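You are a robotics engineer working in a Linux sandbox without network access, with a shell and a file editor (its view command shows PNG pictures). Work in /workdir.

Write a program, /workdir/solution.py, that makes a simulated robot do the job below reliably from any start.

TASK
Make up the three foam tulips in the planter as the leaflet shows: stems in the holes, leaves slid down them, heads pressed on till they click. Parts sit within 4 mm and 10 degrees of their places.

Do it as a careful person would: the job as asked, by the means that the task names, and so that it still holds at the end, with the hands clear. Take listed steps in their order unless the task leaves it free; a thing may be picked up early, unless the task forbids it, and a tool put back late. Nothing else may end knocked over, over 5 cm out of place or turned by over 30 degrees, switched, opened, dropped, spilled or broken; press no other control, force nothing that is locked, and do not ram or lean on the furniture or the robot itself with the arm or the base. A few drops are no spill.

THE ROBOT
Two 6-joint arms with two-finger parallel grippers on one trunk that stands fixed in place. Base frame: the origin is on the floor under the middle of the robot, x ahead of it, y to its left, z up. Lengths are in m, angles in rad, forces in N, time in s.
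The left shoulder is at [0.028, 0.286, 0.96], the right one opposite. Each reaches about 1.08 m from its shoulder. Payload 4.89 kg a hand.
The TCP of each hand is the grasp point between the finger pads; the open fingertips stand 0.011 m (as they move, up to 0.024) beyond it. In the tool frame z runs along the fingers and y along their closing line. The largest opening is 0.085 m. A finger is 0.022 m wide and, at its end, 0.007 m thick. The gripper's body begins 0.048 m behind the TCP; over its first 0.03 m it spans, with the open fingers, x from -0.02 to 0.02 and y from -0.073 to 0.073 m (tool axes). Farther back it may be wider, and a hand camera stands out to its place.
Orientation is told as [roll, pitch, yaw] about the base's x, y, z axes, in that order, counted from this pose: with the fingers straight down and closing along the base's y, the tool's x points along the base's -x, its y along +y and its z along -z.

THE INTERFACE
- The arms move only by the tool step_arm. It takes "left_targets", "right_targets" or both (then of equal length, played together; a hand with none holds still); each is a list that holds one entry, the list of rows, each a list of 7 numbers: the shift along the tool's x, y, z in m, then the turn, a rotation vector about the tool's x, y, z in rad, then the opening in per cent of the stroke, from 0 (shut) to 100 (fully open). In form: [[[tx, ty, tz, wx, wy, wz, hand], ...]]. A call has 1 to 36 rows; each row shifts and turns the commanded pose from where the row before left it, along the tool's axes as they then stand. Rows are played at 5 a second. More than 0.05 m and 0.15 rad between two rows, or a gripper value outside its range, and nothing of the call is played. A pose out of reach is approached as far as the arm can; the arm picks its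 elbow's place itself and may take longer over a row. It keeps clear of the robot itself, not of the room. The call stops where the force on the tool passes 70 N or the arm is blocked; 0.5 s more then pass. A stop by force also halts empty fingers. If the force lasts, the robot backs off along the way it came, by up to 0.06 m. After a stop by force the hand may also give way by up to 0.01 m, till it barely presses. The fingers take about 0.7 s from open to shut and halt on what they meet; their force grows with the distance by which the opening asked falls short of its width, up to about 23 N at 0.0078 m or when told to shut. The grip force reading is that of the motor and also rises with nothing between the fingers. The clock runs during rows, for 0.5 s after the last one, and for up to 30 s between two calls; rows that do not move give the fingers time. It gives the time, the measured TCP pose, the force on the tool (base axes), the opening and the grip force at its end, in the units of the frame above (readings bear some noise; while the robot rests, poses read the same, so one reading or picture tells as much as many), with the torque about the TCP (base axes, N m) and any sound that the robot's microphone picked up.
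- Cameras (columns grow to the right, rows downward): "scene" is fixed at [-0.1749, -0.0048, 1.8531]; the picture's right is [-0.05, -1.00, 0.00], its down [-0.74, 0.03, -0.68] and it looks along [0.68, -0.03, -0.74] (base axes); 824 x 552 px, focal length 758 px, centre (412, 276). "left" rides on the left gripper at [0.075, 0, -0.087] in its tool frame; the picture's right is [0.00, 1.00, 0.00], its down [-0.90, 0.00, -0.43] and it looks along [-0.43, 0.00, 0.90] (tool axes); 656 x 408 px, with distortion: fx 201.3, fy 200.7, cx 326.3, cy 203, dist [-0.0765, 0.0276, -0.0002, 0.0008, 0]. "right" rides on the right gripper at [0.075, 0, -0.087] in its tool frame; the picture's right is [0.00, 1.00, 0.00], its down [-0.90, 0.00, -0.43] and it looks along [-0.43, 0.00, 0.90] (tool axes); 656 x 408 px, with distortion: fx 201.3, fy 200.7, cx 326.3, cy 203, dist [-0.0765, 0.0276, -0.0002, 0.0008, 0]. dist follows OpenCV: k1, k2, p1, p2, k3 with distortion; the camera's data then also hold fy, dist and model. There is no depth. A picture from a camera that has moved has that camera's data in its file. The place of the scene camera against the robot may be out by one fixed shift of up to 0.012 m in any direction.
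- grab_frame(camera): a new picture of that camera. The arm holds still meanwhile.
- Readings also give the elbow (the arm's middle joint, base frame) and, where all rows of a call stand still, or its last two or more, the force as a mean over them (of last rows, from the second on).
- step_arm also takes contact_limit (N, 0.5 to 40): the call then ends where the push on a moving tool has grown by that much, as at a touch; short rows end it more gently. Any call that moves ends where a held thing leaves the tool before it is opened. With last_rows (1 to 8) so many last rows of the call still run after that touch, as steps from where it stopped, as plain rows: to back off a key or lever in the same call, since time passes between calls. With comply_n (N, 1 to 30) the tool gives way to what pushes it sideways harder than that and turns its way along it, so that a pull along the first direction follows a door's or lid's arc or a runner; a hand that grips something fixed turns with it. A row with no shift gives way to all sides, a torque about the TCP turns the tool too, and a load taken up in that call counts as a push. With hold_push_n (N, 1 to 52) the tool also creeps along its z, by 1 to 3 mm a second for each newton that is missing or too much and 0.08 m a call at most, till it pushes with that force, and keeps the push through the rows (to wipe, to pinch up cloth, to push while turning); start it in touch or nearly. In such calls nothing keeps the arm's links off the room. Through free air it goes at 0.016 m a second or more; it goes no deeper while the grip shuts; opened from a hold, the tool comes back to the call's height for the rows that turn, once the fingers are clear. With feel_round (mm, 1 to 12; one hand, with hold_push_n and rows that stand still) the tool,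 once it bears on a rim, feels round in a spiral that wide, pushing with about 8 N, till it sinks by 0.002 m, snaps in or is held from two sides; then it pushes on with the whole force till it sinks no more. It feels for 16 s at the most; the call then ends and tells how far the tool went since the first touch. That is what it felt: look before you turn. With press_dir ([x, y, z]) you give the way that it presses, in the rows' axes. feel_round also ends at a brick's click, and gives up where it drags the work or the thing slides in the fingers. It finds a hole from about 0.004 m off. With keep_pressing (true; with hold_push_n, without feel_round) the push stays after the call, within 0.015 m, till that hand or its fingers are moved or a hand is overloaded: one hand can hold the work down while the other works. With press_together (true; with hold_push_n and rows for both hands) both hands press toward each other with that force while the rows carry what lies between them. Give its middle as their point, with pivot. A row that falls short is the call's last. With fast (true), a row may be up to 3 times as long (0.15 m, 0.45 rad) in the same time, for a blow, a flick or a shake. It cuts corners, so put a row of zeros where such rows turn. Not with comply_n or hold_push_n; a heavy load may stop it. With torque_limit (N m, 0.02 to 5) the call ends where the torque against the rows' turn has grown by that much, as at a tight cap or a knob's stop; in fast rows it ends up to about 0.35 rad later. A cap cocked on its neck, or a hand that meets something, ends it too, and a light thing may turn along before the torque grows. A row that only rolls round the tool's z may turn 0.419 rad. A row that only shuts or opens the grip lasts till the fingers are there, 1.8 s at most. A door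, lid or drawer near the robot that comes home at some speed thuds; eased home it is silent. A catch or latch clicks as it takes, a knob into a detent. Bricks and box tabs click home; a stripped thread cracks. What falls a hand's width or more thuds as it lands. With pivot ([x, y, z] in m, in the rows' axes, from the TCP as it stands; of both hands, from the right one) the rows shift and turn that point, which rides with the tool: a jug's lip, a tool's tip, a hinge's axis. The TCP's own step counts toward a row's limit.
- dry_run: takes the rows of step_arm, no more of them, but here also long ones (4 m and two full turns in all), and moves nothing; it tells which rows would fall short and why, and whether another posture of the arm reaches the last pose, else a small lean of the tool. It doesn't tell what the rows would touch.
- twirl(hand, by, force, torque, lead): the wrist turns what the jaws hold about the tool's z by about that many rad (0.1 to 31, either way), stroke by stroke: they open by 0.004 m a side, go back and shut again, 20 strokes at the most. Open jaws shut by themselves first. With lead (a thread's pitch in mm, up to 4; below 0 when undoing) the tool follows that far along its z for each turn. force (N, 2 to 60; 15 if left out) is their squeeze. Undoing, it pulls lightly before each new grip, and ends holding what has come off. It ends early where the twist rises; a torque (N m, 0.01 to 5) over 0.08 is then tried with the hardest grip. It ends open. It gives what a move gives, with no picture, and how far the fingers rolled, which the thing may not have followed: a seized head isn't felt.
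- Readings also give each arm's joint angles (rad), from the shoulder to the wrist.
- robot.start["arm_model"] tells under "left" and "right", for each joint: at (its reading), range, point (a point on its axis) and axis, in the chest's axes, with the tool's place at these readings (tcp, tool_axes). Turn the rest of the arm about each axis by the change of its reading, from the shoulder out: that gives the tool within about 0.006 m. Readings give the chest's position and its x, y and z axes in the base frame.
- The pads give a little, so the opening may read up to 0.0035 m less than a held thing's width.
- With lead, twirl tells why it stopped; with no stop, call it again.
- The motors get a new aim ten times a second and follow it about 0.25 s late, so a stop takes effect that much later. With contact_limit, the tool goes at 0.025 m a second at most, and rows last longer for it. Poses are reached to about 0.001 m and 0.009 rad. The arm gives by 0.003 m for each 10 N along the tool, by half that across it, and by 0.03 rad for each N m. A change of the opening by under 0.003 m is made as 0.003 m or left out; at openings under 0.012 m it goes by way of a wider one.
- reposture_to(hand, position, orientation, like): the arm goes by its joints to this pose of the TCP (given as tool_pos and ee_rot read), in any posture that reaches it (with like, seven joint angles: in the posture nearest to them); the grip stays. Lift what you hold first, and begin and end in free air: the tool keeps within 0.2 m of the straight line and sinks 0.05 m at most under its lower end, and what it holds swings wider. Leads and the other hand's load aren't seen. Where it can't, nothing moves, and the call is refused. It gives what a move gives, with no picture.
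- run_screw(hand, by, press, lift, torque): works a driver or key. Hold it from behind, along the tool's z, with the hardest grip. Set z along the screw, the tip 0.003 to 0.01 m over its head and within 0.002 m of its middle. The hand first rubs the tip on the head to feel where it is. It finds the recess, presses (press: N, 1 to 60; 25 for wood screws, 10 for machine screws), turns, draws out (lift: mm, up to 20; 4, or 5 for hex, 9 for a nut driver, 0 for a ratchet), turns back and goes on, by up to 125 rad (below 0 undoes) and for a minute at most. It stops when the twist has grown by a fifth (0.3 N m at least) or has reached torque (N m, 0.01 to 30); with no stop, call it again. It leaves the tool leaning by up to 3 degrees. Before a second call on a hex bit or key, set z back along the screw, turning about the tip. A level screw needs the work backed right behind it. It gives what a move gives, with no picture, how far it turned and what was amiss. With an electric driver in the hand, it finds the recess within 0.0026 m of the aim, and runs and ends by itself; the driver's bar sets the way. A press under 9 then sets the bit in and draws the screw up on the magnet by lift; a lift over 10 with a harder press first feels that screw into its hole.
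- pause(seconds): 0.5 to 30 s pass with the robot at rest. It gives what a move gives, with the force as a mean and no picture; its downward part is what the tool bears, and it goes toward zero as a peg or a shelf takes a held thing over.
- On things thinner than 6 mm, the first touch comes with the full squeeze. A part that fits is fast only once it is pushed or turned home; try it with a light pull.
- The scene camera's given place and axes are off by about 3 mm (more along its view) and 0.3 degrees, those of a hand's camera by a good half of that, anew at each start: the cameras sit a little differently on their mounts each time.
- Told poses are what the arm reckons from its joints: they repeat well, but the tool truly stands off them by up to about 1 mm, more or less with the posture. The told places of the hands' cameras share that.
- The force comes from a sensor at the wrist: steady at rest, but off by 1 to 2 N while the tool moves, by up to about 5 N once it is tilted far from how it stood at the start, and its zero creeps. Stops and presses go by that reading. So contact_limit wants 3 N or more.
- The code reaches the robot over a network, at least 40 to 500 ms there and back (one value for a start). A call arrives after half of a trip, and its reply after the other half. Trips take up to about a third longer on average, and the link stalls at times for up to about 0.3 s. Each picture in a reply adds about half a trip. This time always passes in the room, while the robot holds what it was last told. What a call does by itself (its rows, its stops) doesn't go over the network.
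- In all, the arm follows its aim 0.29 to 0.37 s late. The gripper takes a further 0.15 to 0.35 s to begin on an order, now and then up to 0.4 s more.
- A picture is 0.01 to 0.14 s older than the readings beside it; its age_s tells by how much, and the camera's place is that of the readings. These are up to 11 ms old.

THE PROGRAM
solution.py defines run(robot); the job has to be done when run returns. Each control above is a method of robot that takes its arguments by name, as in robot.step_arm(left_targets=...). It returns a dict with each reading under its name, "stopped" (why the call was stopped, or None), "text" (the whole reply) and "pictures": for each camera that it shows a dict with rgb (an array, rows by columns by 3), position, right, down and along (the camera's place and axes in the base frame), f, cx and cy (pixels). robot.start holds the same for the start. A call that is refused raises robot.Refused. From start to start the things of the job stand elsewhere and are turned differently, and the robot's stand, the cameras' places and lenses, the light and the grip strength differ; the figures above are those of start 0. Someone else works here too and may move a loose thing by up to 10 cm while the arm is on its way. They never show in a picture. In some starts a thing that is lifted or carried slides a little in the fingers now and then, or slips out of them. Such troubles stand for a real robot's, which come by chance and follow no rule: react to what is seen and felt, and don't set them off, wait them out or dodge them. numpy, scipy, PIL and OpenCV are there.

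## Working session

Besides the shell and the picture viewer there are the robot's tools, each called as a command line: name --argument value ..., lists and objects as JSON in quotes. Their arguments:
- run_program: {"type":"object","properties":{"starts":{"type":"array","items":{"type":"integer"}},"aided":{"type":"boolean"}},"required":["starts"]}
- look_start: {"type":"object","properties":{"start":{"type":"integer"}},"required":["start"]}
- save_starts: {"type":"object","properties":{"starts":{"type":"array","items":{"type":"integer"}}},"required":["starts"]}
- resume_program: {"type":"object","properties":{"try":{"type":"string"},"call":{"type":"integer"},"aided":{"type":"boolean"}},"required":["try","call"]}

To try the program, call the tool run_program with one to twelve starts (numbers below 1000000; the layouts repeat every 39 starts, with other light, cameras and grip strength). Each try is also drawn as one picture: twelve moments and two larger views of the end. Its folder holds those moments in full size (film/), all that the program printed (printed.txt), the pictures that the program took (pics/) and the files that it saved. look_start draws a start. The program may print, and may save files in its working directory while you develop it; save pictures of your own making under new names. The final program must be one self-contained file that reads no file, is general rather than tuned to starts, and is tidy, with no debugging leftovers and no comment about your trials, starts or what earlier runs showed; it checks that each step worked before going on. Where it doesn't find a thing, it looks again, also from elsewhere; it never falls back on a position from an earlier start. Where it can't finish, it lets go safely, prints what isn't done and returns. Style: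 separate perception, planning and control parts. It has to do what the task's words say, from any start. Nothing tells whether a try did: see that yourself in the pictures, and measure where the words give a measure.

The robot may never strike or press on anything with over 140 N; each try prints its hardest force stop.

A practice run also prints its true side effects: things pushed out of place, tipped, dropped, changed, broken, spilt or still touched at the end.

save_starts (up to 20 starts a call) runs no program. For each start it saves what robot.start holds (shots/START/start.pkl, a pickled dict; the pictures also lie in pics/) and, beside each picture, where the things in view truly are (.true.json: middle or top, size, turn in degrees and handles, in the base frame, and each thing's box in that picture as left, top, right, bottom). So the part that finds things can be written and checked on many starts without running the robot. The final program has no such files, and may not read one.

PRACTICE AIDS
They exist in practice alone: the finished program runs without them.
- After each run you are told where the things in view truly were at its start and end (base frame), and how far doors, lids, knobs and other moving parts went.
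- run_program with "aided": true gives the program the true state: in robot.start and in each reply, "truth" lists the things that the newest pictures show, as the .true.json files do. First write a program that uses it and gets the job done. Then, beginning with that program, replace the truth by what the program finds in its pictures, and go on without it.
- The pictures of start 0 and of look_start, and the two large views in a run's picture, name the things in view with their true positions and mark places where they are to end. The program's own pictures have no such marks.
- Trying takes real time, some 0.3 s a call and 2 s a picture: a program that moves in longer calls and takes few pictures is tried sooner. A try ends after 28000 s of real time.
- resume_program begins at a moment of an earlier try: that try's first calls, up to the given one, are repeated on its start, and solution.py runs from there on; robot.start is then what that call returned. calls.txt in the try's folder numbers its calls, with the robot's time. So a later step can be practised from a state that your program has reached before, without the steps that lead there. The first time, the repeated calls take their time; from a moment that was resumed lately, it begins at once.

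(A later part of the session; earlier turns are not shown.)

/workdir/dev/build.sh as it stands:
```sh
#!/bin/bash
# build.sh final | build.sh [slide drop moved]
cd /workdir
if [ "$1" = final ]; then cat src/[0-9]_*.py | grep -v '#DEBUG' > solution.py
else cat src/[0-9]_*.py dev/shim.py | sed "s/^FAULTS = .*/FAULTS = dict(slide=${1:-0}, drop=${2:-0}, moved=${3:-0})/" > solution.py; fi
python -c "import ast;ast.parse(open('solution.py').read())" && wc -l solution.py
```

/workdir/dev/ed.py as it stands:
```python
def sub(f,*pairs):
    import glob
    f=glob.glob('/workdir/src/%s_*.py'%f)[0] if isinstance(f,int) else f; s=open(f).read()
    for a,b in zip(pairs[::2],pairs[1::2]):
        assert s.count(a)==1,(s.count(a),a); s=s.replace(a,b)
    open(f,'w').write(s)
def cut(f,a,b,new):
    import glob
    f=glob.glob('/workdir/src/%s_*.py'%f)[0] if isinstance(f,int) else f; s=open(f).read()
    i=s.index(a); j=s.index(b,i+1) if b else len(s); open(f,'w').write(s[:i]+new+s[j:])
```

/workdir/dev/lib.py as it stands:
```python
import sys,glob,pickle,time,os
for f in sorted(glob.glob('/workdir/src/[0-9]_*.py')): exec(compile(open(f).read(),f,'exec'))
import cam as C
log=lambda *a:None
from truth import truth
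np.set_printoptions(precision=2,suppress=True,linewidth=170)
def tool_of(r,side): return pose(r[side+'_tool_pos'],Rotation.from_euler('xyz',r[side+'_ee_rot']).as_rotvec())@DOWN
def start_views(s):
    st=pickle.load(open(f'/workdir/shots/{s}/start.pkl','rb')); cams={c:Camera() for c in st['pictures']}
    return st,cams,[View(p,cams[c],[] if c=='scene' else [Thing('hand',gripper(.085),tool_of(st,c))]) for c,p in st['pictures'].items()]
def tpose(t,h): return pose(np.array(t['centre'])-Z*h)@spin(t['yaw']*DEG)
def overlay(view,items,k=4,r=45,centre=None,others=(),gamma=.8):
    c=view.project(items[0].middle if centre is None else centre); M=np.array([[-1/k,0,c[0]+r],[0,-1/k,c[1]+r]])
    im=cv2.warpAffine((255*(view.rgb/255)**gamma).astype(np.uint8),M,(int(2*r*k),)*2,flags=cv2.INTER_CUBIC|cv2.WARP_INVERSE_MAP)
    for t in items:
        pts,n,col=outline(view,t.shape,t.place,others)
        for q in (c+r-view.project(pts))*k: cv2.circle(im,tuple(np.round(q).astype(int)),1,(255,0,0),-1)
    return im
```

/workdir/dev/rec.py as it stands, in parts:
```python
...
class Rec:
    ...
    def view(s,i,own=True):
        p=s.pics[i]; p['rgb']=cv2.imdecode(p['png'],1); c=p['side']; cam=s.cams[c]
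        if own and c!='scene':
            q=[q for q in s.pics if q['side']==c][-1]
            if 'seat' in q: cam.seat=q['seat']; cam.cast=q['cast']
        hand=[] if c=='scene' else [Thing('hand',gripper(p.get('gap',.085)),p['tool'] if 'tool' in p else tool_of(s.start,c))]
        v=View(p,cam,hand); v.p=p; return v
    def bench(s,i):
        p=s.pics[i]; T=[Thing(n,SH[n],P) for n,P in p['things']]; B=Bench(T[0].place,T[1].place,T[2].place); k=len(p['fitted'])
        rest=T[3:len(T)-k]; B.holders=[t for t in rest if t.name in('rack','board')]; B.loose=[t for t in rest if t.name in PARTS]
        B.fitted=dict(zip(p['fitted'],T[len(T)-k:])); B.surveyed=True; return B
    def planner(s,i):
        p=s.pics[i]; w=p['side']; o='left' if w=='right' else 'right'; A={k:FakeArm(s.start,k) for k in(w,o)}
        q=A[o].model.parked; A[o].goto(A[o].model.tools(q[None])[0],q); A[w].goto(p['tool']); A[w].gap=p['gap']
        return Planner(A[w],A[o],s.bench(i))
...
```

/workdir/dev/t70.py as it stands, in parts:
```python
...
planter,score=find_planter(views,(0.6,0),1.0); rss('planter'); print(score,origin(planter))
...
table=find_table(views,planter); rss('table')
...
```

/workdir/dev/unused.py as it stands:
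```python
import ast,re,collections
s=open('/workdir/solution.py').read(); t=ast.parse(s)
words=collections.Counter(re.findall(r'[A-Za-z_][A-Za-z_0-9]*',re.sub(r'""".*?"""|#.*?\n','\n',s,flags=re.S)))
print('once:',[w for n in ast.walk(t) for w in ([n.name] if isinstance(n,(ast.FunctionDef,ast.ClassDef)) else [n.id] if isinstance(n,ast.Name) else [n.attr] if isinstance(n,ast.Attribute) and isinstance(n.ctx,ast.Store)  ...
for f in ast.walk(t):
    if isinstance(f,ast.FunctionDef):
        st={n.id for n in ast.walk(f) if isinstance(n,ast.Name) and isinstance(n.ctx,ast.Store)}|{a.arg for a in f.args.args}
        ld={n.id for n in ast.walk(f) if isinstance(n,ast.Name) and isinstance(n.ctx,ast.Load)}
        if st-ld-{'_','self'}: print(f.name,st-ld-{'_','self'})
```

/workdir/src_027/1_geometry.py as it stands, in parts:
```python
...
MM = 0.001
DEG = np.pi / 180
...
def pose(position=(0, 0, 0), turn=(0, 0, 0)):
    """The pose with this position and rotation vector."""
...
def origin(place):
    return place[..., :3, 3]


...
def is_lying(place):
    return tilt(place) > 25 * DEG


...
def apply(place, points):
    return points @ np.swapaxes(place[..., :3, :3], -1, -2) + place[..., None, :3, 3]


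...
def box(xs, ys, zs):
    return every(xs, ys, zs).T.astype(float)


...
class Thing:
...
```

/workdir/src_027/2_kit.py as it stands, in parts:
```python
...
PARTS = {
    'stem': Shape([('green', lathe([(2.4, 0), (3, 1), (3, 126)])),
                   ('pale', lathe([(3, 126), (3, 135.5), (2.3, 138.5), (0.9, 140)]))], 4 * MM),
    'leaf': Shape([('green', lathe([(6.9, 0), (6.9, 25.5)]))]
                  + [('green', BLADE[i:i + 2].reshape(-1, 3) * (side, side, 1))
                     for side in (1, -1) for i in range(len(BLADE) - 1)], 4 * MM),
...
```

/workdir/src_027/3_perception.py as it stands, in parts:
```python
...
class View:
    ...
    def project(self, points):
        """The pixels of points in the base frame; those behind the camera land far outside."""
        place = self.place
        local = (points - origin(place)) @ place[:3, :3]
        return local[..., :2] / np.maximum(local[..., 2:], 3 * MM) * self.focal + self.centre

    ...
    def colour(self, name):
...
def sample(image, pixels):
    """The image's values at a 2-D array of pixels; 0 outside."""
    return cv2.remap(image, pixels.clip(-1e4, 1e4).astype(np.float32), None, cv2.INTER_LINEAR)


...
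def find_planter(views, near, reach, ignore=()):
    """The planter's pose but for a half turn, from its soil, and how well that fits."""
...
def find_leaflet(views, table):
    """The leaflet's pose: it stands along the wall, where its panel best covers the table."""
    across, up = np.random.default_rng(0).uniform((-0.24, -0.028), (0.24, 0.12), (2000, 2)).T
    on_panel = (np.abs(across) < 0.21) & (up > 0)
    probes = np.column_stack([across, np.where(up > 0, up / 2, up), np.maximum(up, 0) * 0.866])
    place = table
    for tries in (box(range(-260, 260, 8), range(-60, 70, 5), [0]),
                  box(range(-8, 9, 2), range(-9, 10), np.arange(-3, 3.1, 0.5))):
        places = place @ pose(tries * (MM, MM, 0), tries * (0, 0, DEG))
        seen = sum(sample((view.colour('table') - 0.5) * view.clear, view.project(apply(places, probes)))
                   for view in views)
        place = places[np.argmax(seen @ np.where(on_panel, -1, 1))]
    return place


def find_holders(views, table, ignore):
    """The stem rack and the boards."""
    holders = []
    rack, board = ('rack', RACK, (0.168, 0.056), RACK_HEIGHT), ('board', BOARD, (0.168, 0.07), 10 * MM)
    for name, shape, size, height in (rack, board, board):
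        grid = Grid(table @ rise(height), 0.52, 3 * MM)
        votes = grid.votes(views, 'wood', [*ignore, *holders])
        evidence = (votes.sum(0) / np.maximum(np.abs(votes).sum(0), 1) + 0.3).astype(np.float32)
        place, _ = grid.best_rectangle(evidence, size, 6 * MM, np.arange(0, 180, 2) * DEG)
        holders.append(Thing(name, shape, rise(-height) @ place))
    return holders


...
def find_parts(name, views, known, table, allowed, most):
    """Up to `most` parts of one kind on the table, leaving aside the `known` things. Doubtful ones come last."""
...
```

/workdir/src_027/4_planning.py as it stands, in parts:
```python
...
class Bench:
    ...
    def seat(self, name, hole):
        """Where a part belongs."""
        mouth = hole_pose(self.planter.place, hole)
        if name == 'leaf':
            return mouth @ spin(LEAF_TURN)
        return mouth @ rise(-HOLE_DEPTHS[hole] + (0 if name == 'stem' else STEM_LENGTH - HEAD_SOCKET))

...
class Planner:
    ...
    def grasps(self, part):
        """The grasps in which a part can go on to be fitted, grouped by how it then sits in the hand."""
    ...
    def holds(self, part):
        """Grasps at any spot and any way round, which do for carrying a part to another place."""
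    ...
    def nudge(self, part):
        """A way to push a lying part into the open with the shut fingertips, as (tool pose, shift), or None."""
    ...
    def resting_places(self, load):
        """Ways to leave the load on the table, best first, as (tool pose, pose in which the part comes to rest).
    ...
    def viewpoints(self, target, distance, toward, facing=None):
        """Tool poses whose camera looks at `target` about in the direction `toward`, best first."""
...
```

```bash
cd /workdir; python - <<'E'
import sys; sys.path.insert(0,'dev')
from ed import *
cut(3,"    place = table\n    for tries in (box(range(-260","def find_holders",'''
    def score(places):
        points = apply(places, probes)
        seen = sum(sample(bare, view.project(points)) for view, bare in zip(views, maps))
        return seen @ np.where(on_panel, -1, 1)

    place = table
    for tries in (box(range(-260, 260, 8), range(-60, 70, 5), [0]),
                  box(range(-8, 9, 2), range(-9, 10), np.arange(-3, 3.1, 0.5))):
        places = place @ pose(tries * (MM, MM, 0), tries * (0, 0, DEG))
        place = places[np.concatenate([score(batch) for batch in np.array_split(places, 50)]).argmax()]
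    return place


''')
sub(3,"np.maximum(up, 0) * 0.866])\n","np.maximum(up, 0) * 0.866])\n    maps = [(view.colour('table') - 0.5) * view.clear for view in views]\n")
E
python dev/t70.py; ls -d runs/02[3-6]*/rec.pkl | tail -30
cat > dev/t71.py <<'E'
import sys,tracemalloc; sys.path.insert(0,'/workdir/dev')
from rec import *
R=Rec(sys.argv[1]); tracemalloc.start()
def pk(t):
    c,p=tracemalloc.get_traced_memory(); print(t,'now',c>>20,'peak',p>>20,round(time.process_time(),1)); tracemalloc.reset_peak()
i=[k for k,p in enumerate(R.pics) if 'things' in p and len(p['things'])>10][0]
views=[R.view(k) for k in range(3,i)]; pk('views %d'%len(views))
B=R.bench(i); P=R.planner(i)
find_planter(views,origin(B.planter.place),.3,[B.leaflet]); pk('planter')
find_holders(views,B.table.place,[B.leaflet,B.planter]); pk('holders')
for n in ('yellow','leaf','stem'):
    find_parts(n,views,[B.leaflet,B.planter,*B.holders],B.table,B.on_table,3); pk('parts '+n)
for h in range(3): B.fitted['stem',h]=Thing('stem',PARTS['stem'],B.seat('stem',h))
for part in B.loose[:7]:
    g=P.grasps(part); pk('grasps '+part.name)
    P.holds(part); pk('holds')
    if g: P.resting_places(g[0].load); pk('rest')
    if is_lying(part.place): P.nudge(part); pk('nudge')
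P.viewpoints(origin(B.planter.place),.21,np.array([0,0,-1.])); pk('viewpoints')
E
python dev/t71.py $(basename $(dirname $(ls -d runs/02[3-6]*/rec.pkl | tail -1)))
```

```text
start 141 MB 0.7 s
planter 185 MB 1.0 s
0.9192676271855169 [ 0.71 -0.11  0.72]
table 185 MB 1.2 s
leaflet 185 MB 1.9 s
[ 0.73 -0.04  0.72] -45.50000000000002
leaflet2 219 MB 3.2 s
[ 0.74 -0.04  0.72] -45.00000000000002
0.6556874916179065 [ 0.71 -0.11  0.72]
fit 220 MB 3.2 s
runs/023_start128/rec.pkl
runs/023_start129/rec.pkl
runs/023_start132/rec.pkl
runs/023_start133/rec.pkl
runs/023_start134/rec.pkl
runs/023_start135/rec.pkl
runs/023_start136/rec.pkl
runs/023_start139/rec.pkl
runs/023_start140/rec.pkl
runs/023_start144/rec.pkl
runs/024_start150/rec.pkl
runs/024_start151/rec.pkl
runs/024_start152/rec.pkl
runs/024_start153/rec.pkl
runs/024_start154/rec.pkl
runs/024_start155/rec.pkl
runs/024_start157/rec.pkl
runs/024_start158/rec.pkl
runs/024_start159/rec.pkl
runs/024_start160/rec.pkl
runs/025_start152/rec.pkl
runs/025_start159/rec.pkl
runs/026_start152/rec.pkl
runs/026_start159/rec.pkl
views 9 now 80 peak 86 0.8
planter now 98 peak 107 0.9
holders now 108 peak 127 1.5
parts yellow now 126 peak 209 11.4
parts leaf now 126 peak 201 21.7
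parts stem now 135 peak 213 24.6
grasps yellow now 135 peak 141 25.5
holds now 135 peak 165 29.8
rest now 136 peak 138 30.5
grasps pink now 136 peak 139 30.6
holds now 136 peak 151 33.5
rest now 136 peak 139 34.6
nudge now 136 peak 137 34.8
grasps white now 136 peak 141 35.4
holds now 136 peak 165 40.9
rest now 136 peak 138 41.5
grasps leaf now 136 peak 140 41.8
holds now 136 peak 158 43.7
rest now 136 peak 138 44.4
grasps leaf now 136 peak 139 44.5
holds now 136 peak 158 46.1
rest now 136 peak 138 46.7
grasps leaf now 136 peak 139 46.8
holds now 136 peak 158 48.2
rest now 136 peak 139 49.0
grasps stem now 136 peak 142 50.3
holds now 136 peak 168 54.8
rest now 136 peak 139 56.1
viewpoints now 136 peak 145 56.7
```

```bash
cd /workdir; dev/build.sh final; awk 'length>120' solution.py; python dev/unused.py; grep -n -A22 '^def find_leaflet' solution.py; cp -r src src_029; cp solution.py dev/final_029.py
```

```text
2143 solution.py
once: ['Exception', 'filter', 'tuple', 'reversed']
485:def find_leaflet(views, table):
486-    """The leaflet's pose: it stands along the wall, where its panel best covers the table."""
487-    across, up = np.random.default_rng(0).uniform((-0.24, -0.028), (0.24, 0.12), (2000, 2)).T
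488-    on_panel = (np.abs(across) < 0.21) & (up > 0)
489-    probes = np.column_stack([across, np.where(up > 0, up / 2, up), np.maximum(up, 0) * 0.866])
490-    maps = [(view.colour('table') - 0.5) * view.clear for view in views]
491-
492-    def score(places):
493-        points = apply(places, probes)
494-        seen = sum(sample(bare, view.project(points)) for view, bare in zip(views, maps))
495-        return seen @ np.where(on_panel, -1, 1)
496-
497-    place = table
498-    for tries in (box(range(-260, 260, 8), range(-60, 70, 5), [0]),
499-                  box(range(-8, 9, 2), range(-9, 10), np.arange(-3, 3.1, 0.5))):
500-        places = place @ pose(tries * (MM, MM, 0), tries * (0, 0, DEG))
501-        place = places[np.concatenate([score(batch) for batch in np.array_split(places, 50)]).argmax()]
502-    return place
503-
504-
505-def find_holders(views, table, ignore):
506-    """The stem rack and the boards."""
507-    holders = []
```

run_program --starts '[173,174,175,176,177,178,179,180,181,182,183,184]'

```text
start 173: the program ran to its end; ended at 645 s after 270 calls; force stops 0; side effects: none; picture: runs/029_start173/film.png
truly, at the start (base frame, m): tulip planter middle [0.751, -0.222, 0.749], turned 137.0 degrees; tulip stem middle [0.914, -0.355, 0.796], turned -15.0 degrees; tulip stem middle [0.929, -0.295, 0.796], turned -15.0 degrees; tulip stem middle [0.945, -0.235, 0.796], turned -15.0 degrees; tulip leaf sleeve middle [0.435, 0.001, 0.767], turned 83.0 degrees; tulip leaf sleeve middle [0.614, -0.154, 0.757], turned 30.0 degrees; tulip leaf sleeve middle [0.664, -0.09, 0.757], turned -19.0 degrees; tulip head middle [0.649, -0.244, 0.75], turned 94.0 degrees; tulip head middle [0.485, 0.145, 0.75], turned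 -88.0 degrees; tulip head middle [0.554, -0.055, 0.76], turned 121.0 degrees; leaflet middle [0.8, 0.039, 0.853], turned -46.0 degrees; leaf board middle [0.506, 0.025, 0.733], turned -45.0 degrees; flower board middle [0.581, -0.049, 0.73], turned -45.0 degrees; stem rack middle [0.928, -0.295, 0.736], turned -15.0 degrees
truly, at the end (base frame, m): tulip planter middle [0.751, -0.222, 0.749], turned 137.0 degrees; tulip stem middle [0.787, -0.256, 0.798], turned 4.0 degrees; tulip stem middle [0.713, -0.188, 0.798], turned 1.0 degrees; tulip stem middle [0.751, -0.222, 0.818], turned -13.0 degrees; tulip leaf sleeve middle [0.713, -0.188, 0.813], turned 24.0 degrees; tulip leaf sleeve middle [0.75, -0.222, 0.813], turned 21.0 degrees; tulip leaf sleeve middle [0.787, -0.256, 0.813], turned 21.0 degrees; tulip head middle [0.785, -0.257, 0.884], turned 81.0 degrees; tulip head middle [0.751, -0.223, 0.904], turned -144.0 degrees; tulip head middle [0.711, -0.187, 0.884], turned 111.0 degrees
The three tulips are made up.

start 174: the program ran to its end; ended at 762 s after 318 calls; force stops 0; side effects: none; picture: runs/029_start174/film.png
truly, at the start (base frame, m): tulip planter middle [0.745, -0.227, 0.749], turned 12.0 degrees; tulip stem middle [0.826, -0.387, 0.796], turned -65.0 degrees; tulip stem middle [0.882, -0.361, 0.796], turned -65.0 degrees; tulip stem middle [0.938, -0.336, 0.796], turned -65.0 degrees; tulip leaf sleeve middle [0.607, 0.16, 0.757], turned -112.0 degrees; tulip leaf sleeve middle [0.41, 0.036, 0.757], turned 22.0 degrees; tulip leaf sleeve middle [0.496, 0.023, 0.767], turned 71.0 degrees; tulip head middle [0.624, -0.185, 0.75], turned -11.0 degrees; tulip head middle [0.663, -0.108, 0.75], turned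 163.0 degrees; tulip head middle [0.429, 0.118, 0.75], turned -21.0 degrees; leaf board middle [0.506, 0.025, 0.733], turned -45.0 degrees; flower board middle [0.581, -0.049, 0.73], turned -45.0 degrees; leaflet middle [0.864, -0.023, 0.853], turned -45.0 degrees; stem rack middle [0.88, -0.36, 0.736], turned -65.0 degrees
truly, at the end (base frame, m): tulip planter middle [0.745, -0.227, 0.749], turned 12.0 degrees; tulip stem middle [0.695, -0.237, 0.798], turned -51.0 degrees; tulip stem middle [0.794, -0.217, 0.798], turned -59.0 degrees; tulip stem middle [0.746, -0.227, 0.818], turned -50.0 degrees; tulip leaf sleeve middle [0.794, -0.217, 0.813], turned -104.0 degrees; tulip leaf sleeve middle [0.745, -0.227, 0.813], turned 72.0 degrees; tulip leaf sleeve middle [0.696, -0.237, 0.813], turned 75.0 degrees; tulip head middle [0.694, -0.236, 0.884], turned -16.0 degrees; tulip head middle [0.745, -0.228, 0.904], turned -158.0 degrees; tulip head middle [0.793, -0.217, 0.884], turned -51.0 degrees
The three tulips are made up.

start 175: the program crashed; ended at 640 s after 253 calls; force stops 0; side effects: none; picture: runs/029_start175/film.png
truly, at the start (base frame, m): tulip planter middle [0.516, -0.63, 0.749], turned -84.0 degrees; tulip stem middle [0.413, -0.847, 0.796], turned -64.0 degrees; tulip stem middle [0.469, -0.82, 0.796], turned -64.0 degrees; tulip stem middle [0.524, -0.793, 0.796], turned -64.0 degrees; tulip leaf sleeve middle [0.709, -0.285, 0.757], turned 67.0 degrees; tulip leaf sleeve middle [0.609, -0.178, 0.757], turned 69.0 degrees; tulip leaf sleeve middle [0.501, -0.209, 0.757], turned -118.0 degrees; tulip head middle [0.465, -0.487, 0.75], turned -45.0 degrees; tulip head middle [0.39, -0.553, 0.75], turned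 -5.0 degrees; tulip head middle [0.396, -0.49, 0.75], turned 59.0 degrees; leaf board middle [0.476, -0.29, 0.733], turned -90.0 degrees; stem rack middle [0.467, -0.819, 0.736], turned -64.0 degrees
truly, at the end (base frame, m): tulip planter middle [0.516, -0.63, 0.749], turned -84.0 degrees; tulip stem middle [0.521, -0.679, 0.798], turned -49.0 degrees; tulip stem middle [0.515, -0.63, 0.818], turned -46.0 degrees; tulip stem middle [0.511, -0.58, 0.798], turned -52.0 degrees; tulip leaf sleeve middle [0.76, -0.268, 0.729], turned -93.0 degrees; tulip leaf sleeve middle [0.515, -0.63, 0.813], turned -24.0 degrees; tulip leaf sleeve middle [0.51, -0.58, 0.813], turned -164.0 degrees; tulip head middle [0.465, -0.487, 0.75], turned -45.0 degrees; tulip head middle [0.39, -0.553, 0.75], turned -5.0 degrees; tulip head middle [0.396, -0.49, 0.75], turned 59.0 degrees; leaf board middle [0.476, -0.29, 0.733], turned -90.0 degrees
Setback: the fingers missed the leaf part
Setback: a move was refused: row 1 steps farther than a row can; nothing moved
Setback: a move was refused: row 1 steps farther than a row can; nothing moved
Setback: a move was refused: row 1 steps farther than a row can; nothing moved
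Setback: a move was refused: row 1 steps farther than a row can; nothing moved
solution.py:456: RuntimeWarning: invalid value encountered in scalar divide
  evidence = (votes.sum(0) / np.maximum(np.abs(votes).sum(0), min(len(views), 2)) + 0.6).astype(np.float32)
Traceback (most recent call last):
  File "solution.py", line 2143, in run
    Job(robot).run()
    ~~~~~~~~~~~~~~^^
  File "solution.py", line 2135, in run
    stage()
    ~~~~~^^
  File "solution.py", line 2088, in work
    self.recover()
    ~~~~~~~~~~~~^^
  File "solution.py", line 2080, in recover
    self.survey()
    ~~~~~~~~~~~^^
  File "solution.py", line 1707, in survey
    close = self.locate_planter(views)
  File "solution.py", line 1653, in locate_planter
    planter, _ = find_planter(views, origin(bench.planter.place), 0.3, [bench.leaflet])
                 ~~~~~~~~~~~~^^^^^^^^^^^^^^^^^^^^^^^^^^^^^^^^^^^^^^^^^^^^^^^^^^^^^^^^^^
  File "solution.py", line 457, in find_planter
    place, score = grid.best_rectangle(evidence, (0.155, 0.065), 12 * MM, np.arange(0, 180, 3) * DEG)
                   ~~~~~~~~~~~~~~~~~~~^^^^^^^^^^^^^^^^^^^^^^^^^^^^^^^^^^^^^^^^^^^^^^^^^^^^^^^^^^^^^^^
  File "solution.py", line 443, in best_rectangle
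    turned = cv2.warpAffine(evidence, matrix, evidence.shape)
cv2.error: OpenCV(4.12.0) :-1: error: (-5:Bad argument) in function 'warpAffine'
> Overload resolution failed:
>  - src is not a numpy array, neither a scalar
>  - Expected Ptr<cv::UMat> for argument 'src'

start 176: the program ran to its end; ended at 1013 s after 453 calls; force stops 0; side effects: none; picture: runs/029_start176/film.png
truly, at the start (base frame, m): tulip planter middle [0.706, -0.186, 0.749], turned -175.0 degrees; tulip stem middle [0.841, -0.399, 0.796], turned -28.0 degrees; tulip stem middle [0.869, -0.344, 0.796], turned -28.0 degrees; tulip stem middle [0.898, -0.289, 0.796], turned -28.0 degrees; tulip leaf sleeve middle [0.513, 0.045, 0.767], turned 36.0 degrees; tulip leaf sleeve middle [0.482, 0.136, 0.757], turned -78.0 degrees; tulip leaf sleeve middle [0.65, 0.162, 0.757], turned 122.0 degrees; tulip head middle [0.76, -0.306, 0.75], turned -97.0 degrees; tulip head middle [0.593, -0.128, 0.75], turned -152.0 degrees; tulip head middle [0.537, -0.093, 0.76], turned -45.0 degrees; leaf board middle [0.516, 0.032, 0.733], turned -46.0 degrees; flower board middle [0.581, -0.049, 0.73], turned -45.0 degrees; leaflet middle [0.864, -0.029, 0.853], turned -44.0 degrees; stem rack middle [0.868, -0.344, 0.736], turned -28.0 degrees
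truly, at the end (base frame, m): tulip planter middle [0.706, -0.186, 0.749], turned -175.0 degrees; tulip stem middle [0.756, -0.182, 0.798], turned -15.0 degrees; tulip stem middle [0.655, -0.189, 0.798], turned -9.0 degrees; tulip stem middle [0.705, -0.186, 0.818], turned -24.0 degrees; tulip leaf sleeve middle [0.656, -0.189, 0.813], turned 66.0 degrees; tulip leaf sleeve middle [0.706, -0.186, 0.813], turned -117.0 degrees; tulip leaf sleeve middle [0.755, -0.182, 0.813], turned 67.0 degrees; tulip head middle [0.756, -0.183, 0.884], turned -89.0 degrees; tulip head middle [0.703, -0.186, 0.904], turned 171.0 degrees; tulip head middle [0.655, -0.188, 0.884], turned -60.0 degrees
Setback: the yellow part is no longer where it was
The three tulips are made up.

start 177: the program ran to its end; ended at 763 s after 345 calls; force stops 0; side effects: none; picture: runs/029_start177/film.png
truly, at the start (base frame, m): tulip planter middle [0.621, 0.489, 0.749], turned 2.0 degrees; tulip stem middle [0.862, 0.474, 0.796], turned -13.0 degrees; tulip stem middle [0.877, 0.534, 0.796], turned -13.0 degrees; tulip stem middle [0.891, 0.595, 0.796], turned -13.0 degrees; tulip leaf sleeve middle [0.334, 0.555, 0.767], turned 7.0 degrees; tulip leaf sleeve middle [0.226, 0.513, 0.757], turned -67.0 degrees; tulip leaf sleeve middle [0.33, 0.364, 0.757], turned -172.0 degrees; tulip head middle [0.252, 0.622, 0.75], turned -138.0 degrees; tulip head middle [0.758, 0.453, 0.75], turned 64.0 degrees; tulip head middle [0.329, 0.645, 0.75], turned 26.0 degrees; leaf board middle [0.34, 0.476, 0.733], turned 0.0 degrees; flower board middle [0.445, 0.476, 0.73], turned 0.0 degrees; leaflet middle [0.587, 0.682, 0.853], turned 1.0 degrees
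truly, at the end (base frame, m): tulip planter middle [0.621, 0.489, 0.749], turned 2.0 degrees; tulip stem middle [0.671, 0.49, 0.798], turned 0.0 degrees; tulip stem middle [0.572, 0.487, 0.798], turned -6.0 degrees; tulip stem middle [0.621, 0.488, 0.818], turned -34.0 degrees; tulip leaf sleeve middle [0.571, 0.487, 0.813], turned -111.0 degrees; tulip leaf sleeve middle [0.671, 0.49, 0.813], turned 65.0 degrees; tulip leaf sleeve middle [0.621, 0.489, 0.813], turned 70.0 degrees; tulip head middle [0.572, 0.487, 0.884], turned -167.0 degrees; tulip head middle [0.621, 0.487, 0.904], turned 64.0 degrees; tulip head middle [0.672, 0.491, 0.884], turned -15.0 degrees
The three tulips are made up.

start 178: the program ran to its end; ended at 956 s after 345 calls; force stops 0; side effects: none; picture: runs/029_start178/film.png
truly, at the start (base frame, m): tulip planter middle [0.707, -0.121, 0.749], turned -32.0 degrees; tulip stem middle [0.906, -0.34, 0.796], turned -36.0 degrees; tulip stem middle [0.943, -0.29, 0.796], turned -36.0 degrees; tulip stem middle [0.979, -0.24, 0.796], turned -36.0 degrees; tulip leaf sleeve middle [0.425, 0.118, 0.757], turned -153.0 degrees; tulip leaf sleeve middle [0.637, 0.184, 0.757], turned -168.0 degrees; tulip leaf sleeve middle [0.631, -0.17, 0.757], turned 128.0 degrees; tulip head middle [0.525, -0.1, 0.76], turned -51.0 degrees; tulip head middle [0.671, -0.224, 0.75], turned 131.0 degrees; tulip head middle [0.836, -0.285, 0.75], turned 123.0 degrees; leaf board middle [0.506, 0.026, 0.733], turned -45.0 degrees; flower board middle [0.581, -0.049, 0.73], turned -45.0 degrees; leaflet middle [0.833, -0.005, 0.853], turned -44.0 degrees
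truly, at the end (base frame, m): tulip planter middle [0.707, -0.121, 0.749], turned -32.0 degrees; tulip stem middle [0.664, -0.094, 0.798], turned -21.0 degrees; tulip stem middle [0.749, -0.148, 0.798], turned -19.0 degrees; tulip stem middle [0.707, -0.119, 0.818], turned -20.0 degrees; tulip leaf sleeve middle [0.708, -0.12, 0.813], turned -148.0 degrees; tulip leaf sleeve middle [0.665, -0.094, 0.813], turned -146.0 degrees; tulip leaf sleeve middle [0.749, -0.147, 0.813], turned -145.0 degrees; tulip head middle [0.663, -0.094, 0.884], turned -59.0 degrees; tulip head middle [0.707, -0.118, 0.904], turned 139.0 degrees; tulip head middle [0.748, -0.149, 0.884], turned 127.0 degrees
Setback: a move was stopped in row 14 (right hand): the held thing left the tool
Setback: the leaf part is not in the hand
Setback: there is nowhere to put the leaf part
The three tulips are made up.

start 179: the program ran to its end; ended at 575 s after 280 calls; force stops 0; side effects: none; picture: runs/029_start179/film.png
truly, at the start (base frame, m): tulip planter middle [0.524, -0.69, 0.749], turned -177.0 degrees; tulip stem middle [0.506, -0.817, 0.796], turned -90.0 degrees; tulip stem middle [0.568, -0.817, 0.796], turned -90.0 degrees; tulip stem middle [0.63, -0.817, 0.796], turned -90.0 degrees; tulip leaf sleeve middle [0.501, -0.266, 0.767], turned 48.0 degrees; tulip leaf sleeve middle [0.562, -0.523, 0.757], turned 75.0 degrees; tulip leaf sleeve middle [0.453, -0.204, 0.757], turned -165.0 degrees; tulip head middle [0.696, -0.276, 0.75], turned 127.0 degrees; tulip head middle [0.463, -0.515, 0.75], turned -124.0 degrees; tulip head middle [0.45, -0.446, 0.75], turned -176.0 degrees; stem rack middle [0.567, -0.815, 0.736], turned -90.0 degrees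; leaf board middle [0.526, -0.29, 0.733], turned -90.0 degrees; flower board middle [0.526, -0.395, 0.73], turned -90.0 degrees
truly, at the end (base frame, m): tulip planter middle [0.524, -0.69, 0.749], turned -177.0 degrees; tulip stem middle [0.524, -0.691, 0.818], turned -87.0 degrees; tulip stem middle [0.474, -0.692, 0.798], turned -93.0 degrees; tulip stem middle [0.573, -0.687, 0.798], turned -87.0 degrees; tulip leaf sleeve middle [0.474, -0.693, 0.813], turned -114.0 degrees; tulip leaf sleeve middle [0.573, -0.687, 0.813], turned 69.0 degrees; tulip leaf sleeve middle [0.524, -0.691, 0.813], turned 62.0 degrees; tulip head middle [0.572, -0.686, 0.884], turned 88.0 degrees; tulip head middle [0.524, -0.691, 0.904], turned -132.0 degrees; tulip head middle [0.474, -0.691, 0.884], turned 168.0 degrees; leaflet middle [0.731, -0.542, 0.853], turned -92.0 degrees; stem rack middle [0.568, -0.814, 0.736], turned -91.0 degrees; flower board middle [0.526, -0.395, 0.73], turned -90.0 degrees
The three tulips are made up.

start 180: the program ran to its end; ended at 728 s after 320 calls; force stops 0; side effects: none; picture: runs/029_start180/film.png
truly, at the start (base frame, m): tulip planter middle [0.81, -0.168, 0.749], turned -39.0 degrees; tulip stem middle [0.882, -0.375, 0.796], turned -32.0 degrees; tulip stem middle [0.915, -0.322, 0.796], turned -32.0 degrees; tulip stem middle [0.947, -0.27, 0.796], turned -32.0 degrees; tulip leaf sleeve middle [0.446, 0.054, 0.757], turned 98.0 degrees; tulip leaf sleeve middle [0.528, 0.082, 0.739], turned -45.0 degrees; tulip leaf sleeve middle [0.643, 0.131, 0.757], turned 99.0 degrees; tulip head middle [0.577, -0.084, 0.76], turned -118.0 degrees; tulip head middle [0.667, 0.0, 0.76], turned 176.0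 degrees; tulip head middle [0.7, -0.201, 0.75], turned 89.0 degrees; leaf board middle [0.577, 0.026, 0.733], turned -45.0 degrees
truly, at the end (base frame, m): tulip planter middle [0.81, -0.168, 0.749], turned -39.0 degrees; tulip stem middle [0.772, -0.137, 0.798], turned -19.0 degrees; tulip stem middle [0.848, -0.2, 0.798], turned -27.0 degrees; tulip stem middle [0.809, -0.168, 0.818], turned -27.0 degrees; tulip leaf sleeve middle [0.849, -0.2, 0.813], turned 27.0 degrees; tulip leaf sleeve middle [0.772, -0.137, 0.813], turned -152.0 degrees; tulip leaf sleeve middle [0.81, -0.168, 0.813], turned 25.0 degrees; tulip head middle [0.773, -0.137, 0.884], turned -119.0 degrees; tulip head middle [0.808, -0.167, 0.904], turned 163.0 degrees; tulip head middle [0.847, -0.2, 0.884], turned 94.0 degrees
The three tulips are made up.

start 181: the program ran to its end; ended at 1171 s after 508 calls; force stops 0; side effects: none; picture: runs/029_start181/film.png
truly, at the start (base frame, m): tulip planter middle [0.781, -0.248, 0.749], turned 47.0 degrees; tulip stem middle [0.814, -0.38, 0.796], turned -78.0 degrees; tulip stem middle [0.874, -0.367, 0.796], turned -78.0 degrees; tulip stem middle [0.935, -0.354, 0.796], turned -78.0 degrees; tulip leaf sleeve middle [0.688, -0.075, 0.757], turned -39.0 degrees; tulip leaf sleeve middle [0.657, -0.246, 0.757], turned 108.0 degrees; tulip leaf sleeve middle [0.527, 0.188, 0.757], turned -158.0 degrees; tulip head middle [0.465, 0.126, 0.75], turned 36.0 degrees; tulip head middle [0.716, -0.19, 0.75], turned 132.0 degrees; tulip head middle [0.583, -0.147, 0.75], turned 23.0 degrees; leaflet middle [0.803, 0.027, 0.853], turned -45.0 degrees; leaf board middle [0.506, 0.026, 0.733], turned -45.0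 degrees; flower board middle [0.581, -0.049, 0.73], turned -45.0 degrees; stem rack middle [0.873, -0.366, 0.736], turned -78.0 degrees
truly, at the end (base frame, m): tulip planter middle [0.781, -0.248, 0.749], turned 47.0 degrees; tulip stem middle [0.746, -0.284, 0.798], turned -76.0 degrees; tulip stem middle [0.815, -0.212, 0.798], turned -77.0 degrees; tulip stem middle [0.78, -0.248, 0.818], turned -66.0 degrees; tulip leaf sleeve middle [0.747, -0.284, 0.813], turned 112.0 degrees; tulip leaf sleeve middle [0.815, -0.212, 0.813], turned -71.0 degrees; tulip leaf sleeve middle [0.781, -0.248, 0.813], turned 105.0 degrees; tulip head middle [0.745, -0.283, 0.884], turned 1.0 degrees; tulip head middle [0.778, -0.248, 0.904], turned 159.0 degrees; tulip head middle [0.813, -0.213, 0.884], turned -74.0 degrees
Setback: the leaf part does not show in its place
Setback: a move was stopped in row 13 (right hand): the held thing left the tool
Setback: the white part is not in the hand
The three tulips are made up.

start 182: the program ran to its end; ended at 706 s after 267 calls; force stops 0; side effects: none; picture: runs/029_start182/film.png
truly, at the start (base frame, m): tulip planter middle [0.758, -0.081, 0.749], turned 127.0 degrees; tulip stem middle [0.861, -0.306, 0.796], turned -55.0 degrees; tulip stem middle [0.912, -0.271, 0.796], turned -55.0 degrees; tulip stem middle [0.963, -0.235, 0.796], turned -55.0 degrees; tulip leaf sleeve middle [0.64, 0.269, 0.757], turned 25.0 degrees; tulip leaf sleeve middle [0.489, 0.125, 0.767], turned 64.0 degrees; tulip leaf sleeve middle [0.414, 0.126, 0.757], turned 28.0 degrees; tulip head middle [0.73, -0.217, 0.75], turned 68.0 degrees; tulip head middle [0.654, -0.138, 0.75], turned 131.0 degrees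; tulip head middle [0.484, -0.028, 0.75], turned -130.0 degrees; leaf board middle [0.501, 0.098, 0.733], turned -46.0 degrees; flower board middle [0.581, 0.022, 0.73], turned -45.0 degrees; leaflet middle [0.841, 0.063, 0.853], turned -45.0 degrees; stem rack middle [0.911, -0.27, 0.736], turned -55.0 degrees
truly, at the end (base frame, m): tulip planter middle [0.758, -0.081, 0.749], turned 127.0 degrees; tulip stem middle [0.788, -0.121, 0.798], turned -36.0 degrees; tulip stem middle [0.728, -0.041, 0.798], turned -42.0 degrees; tulip stem middle [0.758, -0.081, 0.818], turned -45.0 degrees; tulip leaf sleeve middle [0.788, -0.121, 0.813], turned 12.0 degrees; tulip leaf sleeve middle [0.728, -0.041, 0.813], turned 11.0 degrees; tulip leaf sleeve middle [0.758, -0.08, 0.813], turned 16.0 degrees; tulip head middle [0.786, -0.121, 0.884], turned 72.0 degrees; tulip head middle [0.758, -0.081, 0.904], turned 134.0 degrees; tulip head middle [0.729, -0.042, 0.884], turned -143.0 degrees
The three tulips are made up.

start 183: the program ran to its end; ended at 621 s after 277 calls; force stops 0; side effects: none; picture: runs/029_start183/film.png
truly, at the start (base frame, m): tulip planter middle [0.801, -0.252, 0.749], turned -144.0 degrees; tulip stem middle [0.85, -0.381, 0.796], turned -60.0 degrees; tulip stem middle [0.903, -0.35, 0.796], turned -60.0 degrees; tulip stem middle [0.957, -0.319, 0.796], turned -60.0 degrees; tulip leaf sleeve middle [0.65, -0.21, 0.757], turned -85.0 degrees; tulip leaf sleeve middle [0.524, 0.014, 0.767], turned -31.0 degrees; tulip leaf sleeve middle [0.572, 0.186, 0.757], turned -51.0 degrees; tulip head middle [0.667, -0.083, 0.75], turned 151.0 degrees; tulip head middle [0.373, 0.081, 0.75], turned -147.0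 degrees; tulip head middle [0.75, -0.163, 0.75], turned -110.0 degrees; leaf board middle [0.506, 0.026, 0.733], turned -45.0 degrees; flower board middle [0.581, -0.049, 0.73], turned -45.0 degrees; leaflet middle [0.841, -0.008, 0.853], turned -45.0 degrees; stem rack middle [0.902, -0.349, 0.736], turned -60.0 degrees
truly, at the end (base frame, m): tulip planter middle [0.801, -0.252, 0.749], turned -144.0 degrees; tulip stem middle [0.761, -0.282, 0.798], turned -53.0 degrees; tulip stem middle [0.841, -0.223, 0.798], turned -45.0 degrees; tulip stem middle [0.8, -0.253, 0.818], turned -61.0 degrees; tulip leaf sleeve middle [0.842, -0.223, 0.813], turned -83.0 degrees; tulip leaf sleeve middle [0.761, -0.281, 0.813], turned 100.0 degrees; tulip leaf sleeve middle [0.801, -0.252, 0.813], turned -82.0 degrees; tulip head middle [0.84, -0.224, 0.884], turned 131.0 degrees; tulip head middle [0.798, -0.253, 0.904], turned -180.0 degrees; tulip head middle [0.761, -0.282, 0.884], turned -114.0 degrees
The three tulips are made up.

start 184: the program ran to its end; ended at 530 s after 255 calls; force stops 0; side effects: none; picture: runs/029_start184/film.png
truly, at the start (base frame, m): tulip planter middle [0.638, -0.138, 0.749], turned 157.0 degrees; tulip stem middle [0.794, -0.34, 0.796], turned -58.0 degrees; tulip stem middle [0.846, -0.307, 0.796], turned -58.0 degrees; tulip stem middle [0.899, -0.274, 0.796], turned -58.0 degrees; tulip leaf sleeve middle [0.393, 0.0, 0.757], turned -86.0 degrees; tulip leaf sleeve middle [0.477, 0.083, 0.767], turned -46.0 degrees; tulip leaf sleeve middle [0.591, 0.211, 0.757], turned 142.0 degrees; tulip head middle [0.498, -0.083, 0.76], turned -59.0 degrees; tulip head middle [0.757, -0.272, 0.75],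 turned -9.0 degrees; tulip head middle [0.801, -0.213, 0.75], turned -27.0 degrees; leaflet middle [0.796, 0.027, 0.853], turned -45.0 degrees; flower board middle [0.525, -0.013, 0.73], turned -41.0 degrees; leaf board middle [0.477, 0.083, 0.733], turned -46.0 degrees; stem rack middle [0.845, -0.306, 0.736], turned -58.0 degrees
truly, at the end (base frame, m): tulip planter middle [0.638, -0.138, 0.749], turned 157.0 degrees; tulip stem middle [0.592, -0.119, 0.798], turned -47.0 degrees; tulip stem middle [0.685, -0.158, 0.798], turned -43.0 degrees; tulip stem middle [0.638, -0.139, 0.818], turned -48.0 degrees; tulip leaf sleeve middle [0.638, -0.138, 0.813], turned -142.0 degrees; tulip leaf sleeve middle [0.684, -0.158, 0.813], turned -140.0 degrees; tulip leaf sleeve middle [0.592, -0.119, 0.813], turned -138.0 degrees; tulip head middle [0.685, -0.158, 0.884], turned -79.0 degrees; tulip head middle [0.639, -0.14, 0.904], turned 37.0 degrees; tulip head middle [0.591, -0.12, 0.884], turned -17.0 degrees
The three tulips are made up.
```

View /workdir/runs/029_start175/film.png

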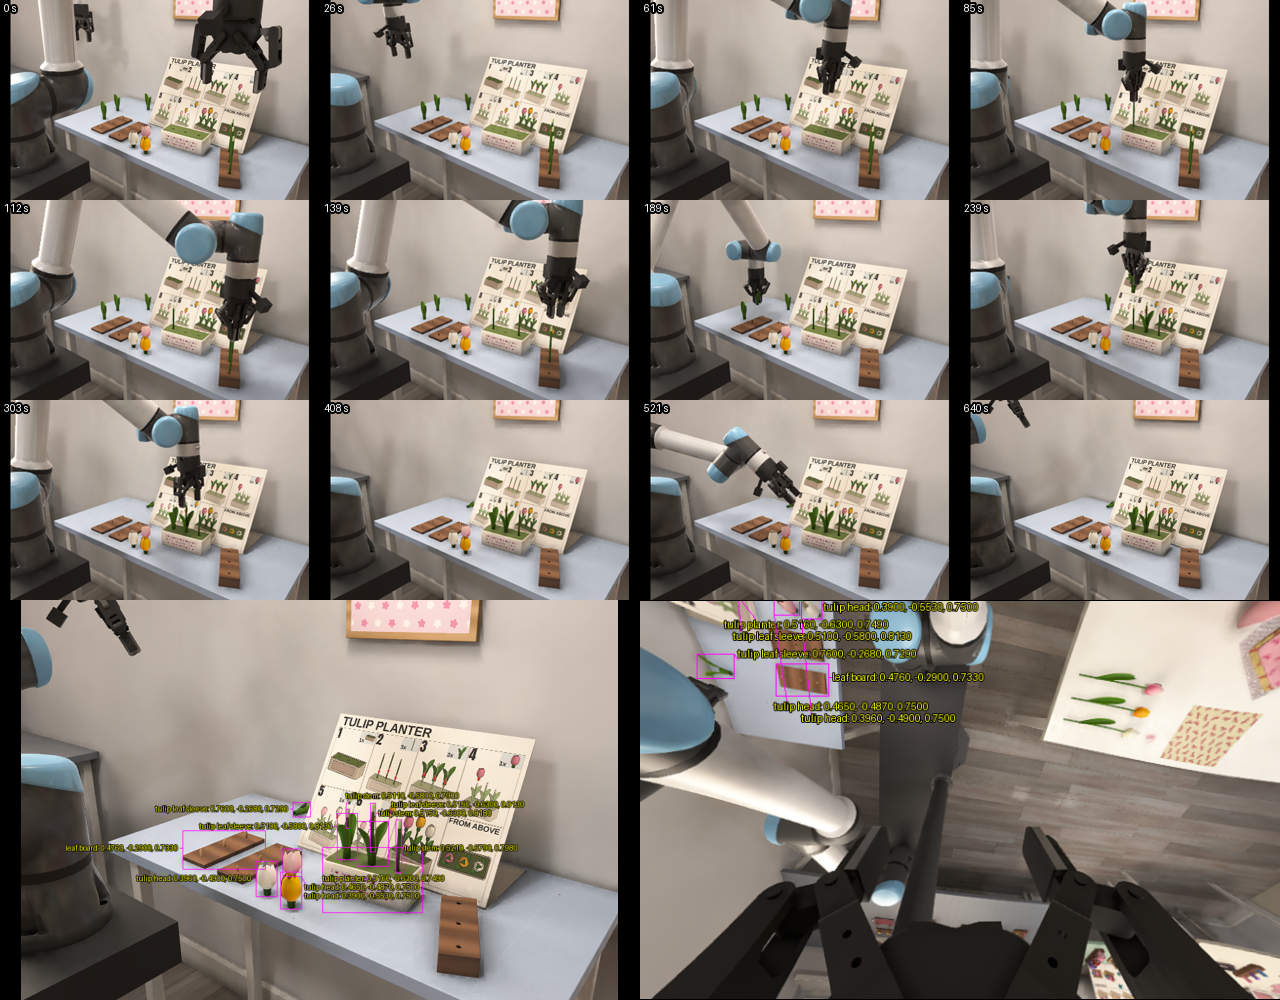

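```bash
cd /workdir; tail -130 runs/029_start175/calls.txt | awk '{printf "%s:%s:%s  ", $1,$2,substr($4,1,4)} END{print ""}'; tail -5 runs/029_start175/calls.txt; ls runs/029_start175/pics | grep png | tr '\n' ' '
```

```text
120:247.4:step  121:249.9:step  122:253.0:step  123:254.9:step  124:256.6:step  125:256.7:grab  126:258.3:step  127:262.1:step  128:262.2:grab  129:263.4:step  130:266.9:step  131:268.5:step  132:269.6:step  133:271.3:step  134:272.4:step  135:273.9:step  136:275.6:step  137:278.1:step  138:280.1:step  139:285.9:step  140:286.0:grab  141:288.8:step  142:288.9:grab  143:291.8:step  144:291.9:grab  145:294.8:step  146:294.9:grab  147:297.8:step  148:297.9:grab  149:303.3:step  150:303.4:grab  151:309.0:step  152:309.1:grab  153:312.2:step  154:312.3:grab  155:317.7:step  156:317.8:grab  157:331.6:step  158:331.7:grab  159:334.4:step  160:334.5:grab  161:346.4:step  162:358.5:step  163:360.8:step  164:360.9:grab  165:363.7:step  166:363.8:grab  167:366.9:step  168:367.0:grab  169:372.9:step  170:373.0:grab  171:375.1:step  172:375.1:grab  173:376.8:step  174:376.9:grab  175:378.6:step  176:378.7:grab  177:393.5:step  178:393.6:grab  179:395.3:step  180:395.4:grab  181:407.8:step  182:410.1:step  183:416.6:step  184:419.2:step  185:425.6:step  186:428.2:step  187:439.7:step  188:439.8:grab  189:442.9:step  190:443.0:grab  191:445.9:step  192:446.0:grab  193:453.3:step  194:453.4:grab  195:458.7:step  196:458.8:grab  197:461.8:step  198:461.9:grab  199:467.3:step  200:467.4:grab  201:479.9:step  202:479.9:grab  203:482.7:step  204:482.8:grab  205:494.7:step  206:505.6:step  207:507.9:step  208:508.0:grab  209:511.0:step  210:511.1:grab  211:514.0:step  212:514.1:grab  213:519.0:step  214:519.1:grab  215:521.2:step  216:521.3:grab  217:523.0:step  218:523.1:grab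  219:524.8:step  220:524.9:grab  221:537.5:step  222:537.6:grab  223:539.7:step  224:539.8:grab  225:551.8:step  226:554.1:step  227:559.4:step  228:562.0:step  229:573.7:step  230:573.8:grab  231:576.9:step  232:577.0:grab  233:579.9:step  234:580.0:grab  235:587.3:step  236:587.4:grab  237:593.0:step  238:593.0:grab  239:596.2:step  240:596.3:grab  241:601.8:step  242:601.8:grab  243:613.8:step  244:613.9:grab  245:616.6:step  246:616.7:grab  247:628.3:step  248:637.6:step  249:640.2:step  
245 616.6 s step_arm
246 616.7 s grab_frame
247 628.3 s step_arm
248 637.6 s step_arm
249 640.2 s step_arm
000_left.png 000_right.png 000_scene.png 006_right.png 008_right.png 011_right.png 013_right.png 016_right.png 019_right.png 022_right.png 024_right.png 027_right.png 031_right.png 039_right.png 042_right.png 044_right.png 057_right.png 059_right.png 067_right.png 070_right.png 072_right.png 083_right.png 085_right.png 094_right.png 097_right.png 099_right.png 107_right.png 111_right.png 118_right.png 122_right.png 124_right.png 131_right.png 133_right.png 140_right.png 143_right.png 145_right.png 155_right.png 158_right.png 172_right.png 174_right.png 176_right.png 178_right.png 180_right.png 183_right.png 185_right.png 187_right.png 189_right.png 192_right.png 194_right.png 199_left.png 201_left.png 203_left.png 205_left.png 207_left.png 209_left.png 212_left.png 214_left.png 216_left.png 228_right.png 230_right.png 232_right.png 234_right.png 236_right.png 238_right.png 241_right.png 243_right.png 245_right.png 250_left.png 252_left.png 254_left.png 256_left.png 259_left.png 261_left.png 263_left.png 265_left.png 267_left.png 275_right.png 277_right.png 279_right.png 282_right.png 284_right.png 286_right.png 288_right.png 290_right.png 292_right.png 
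```

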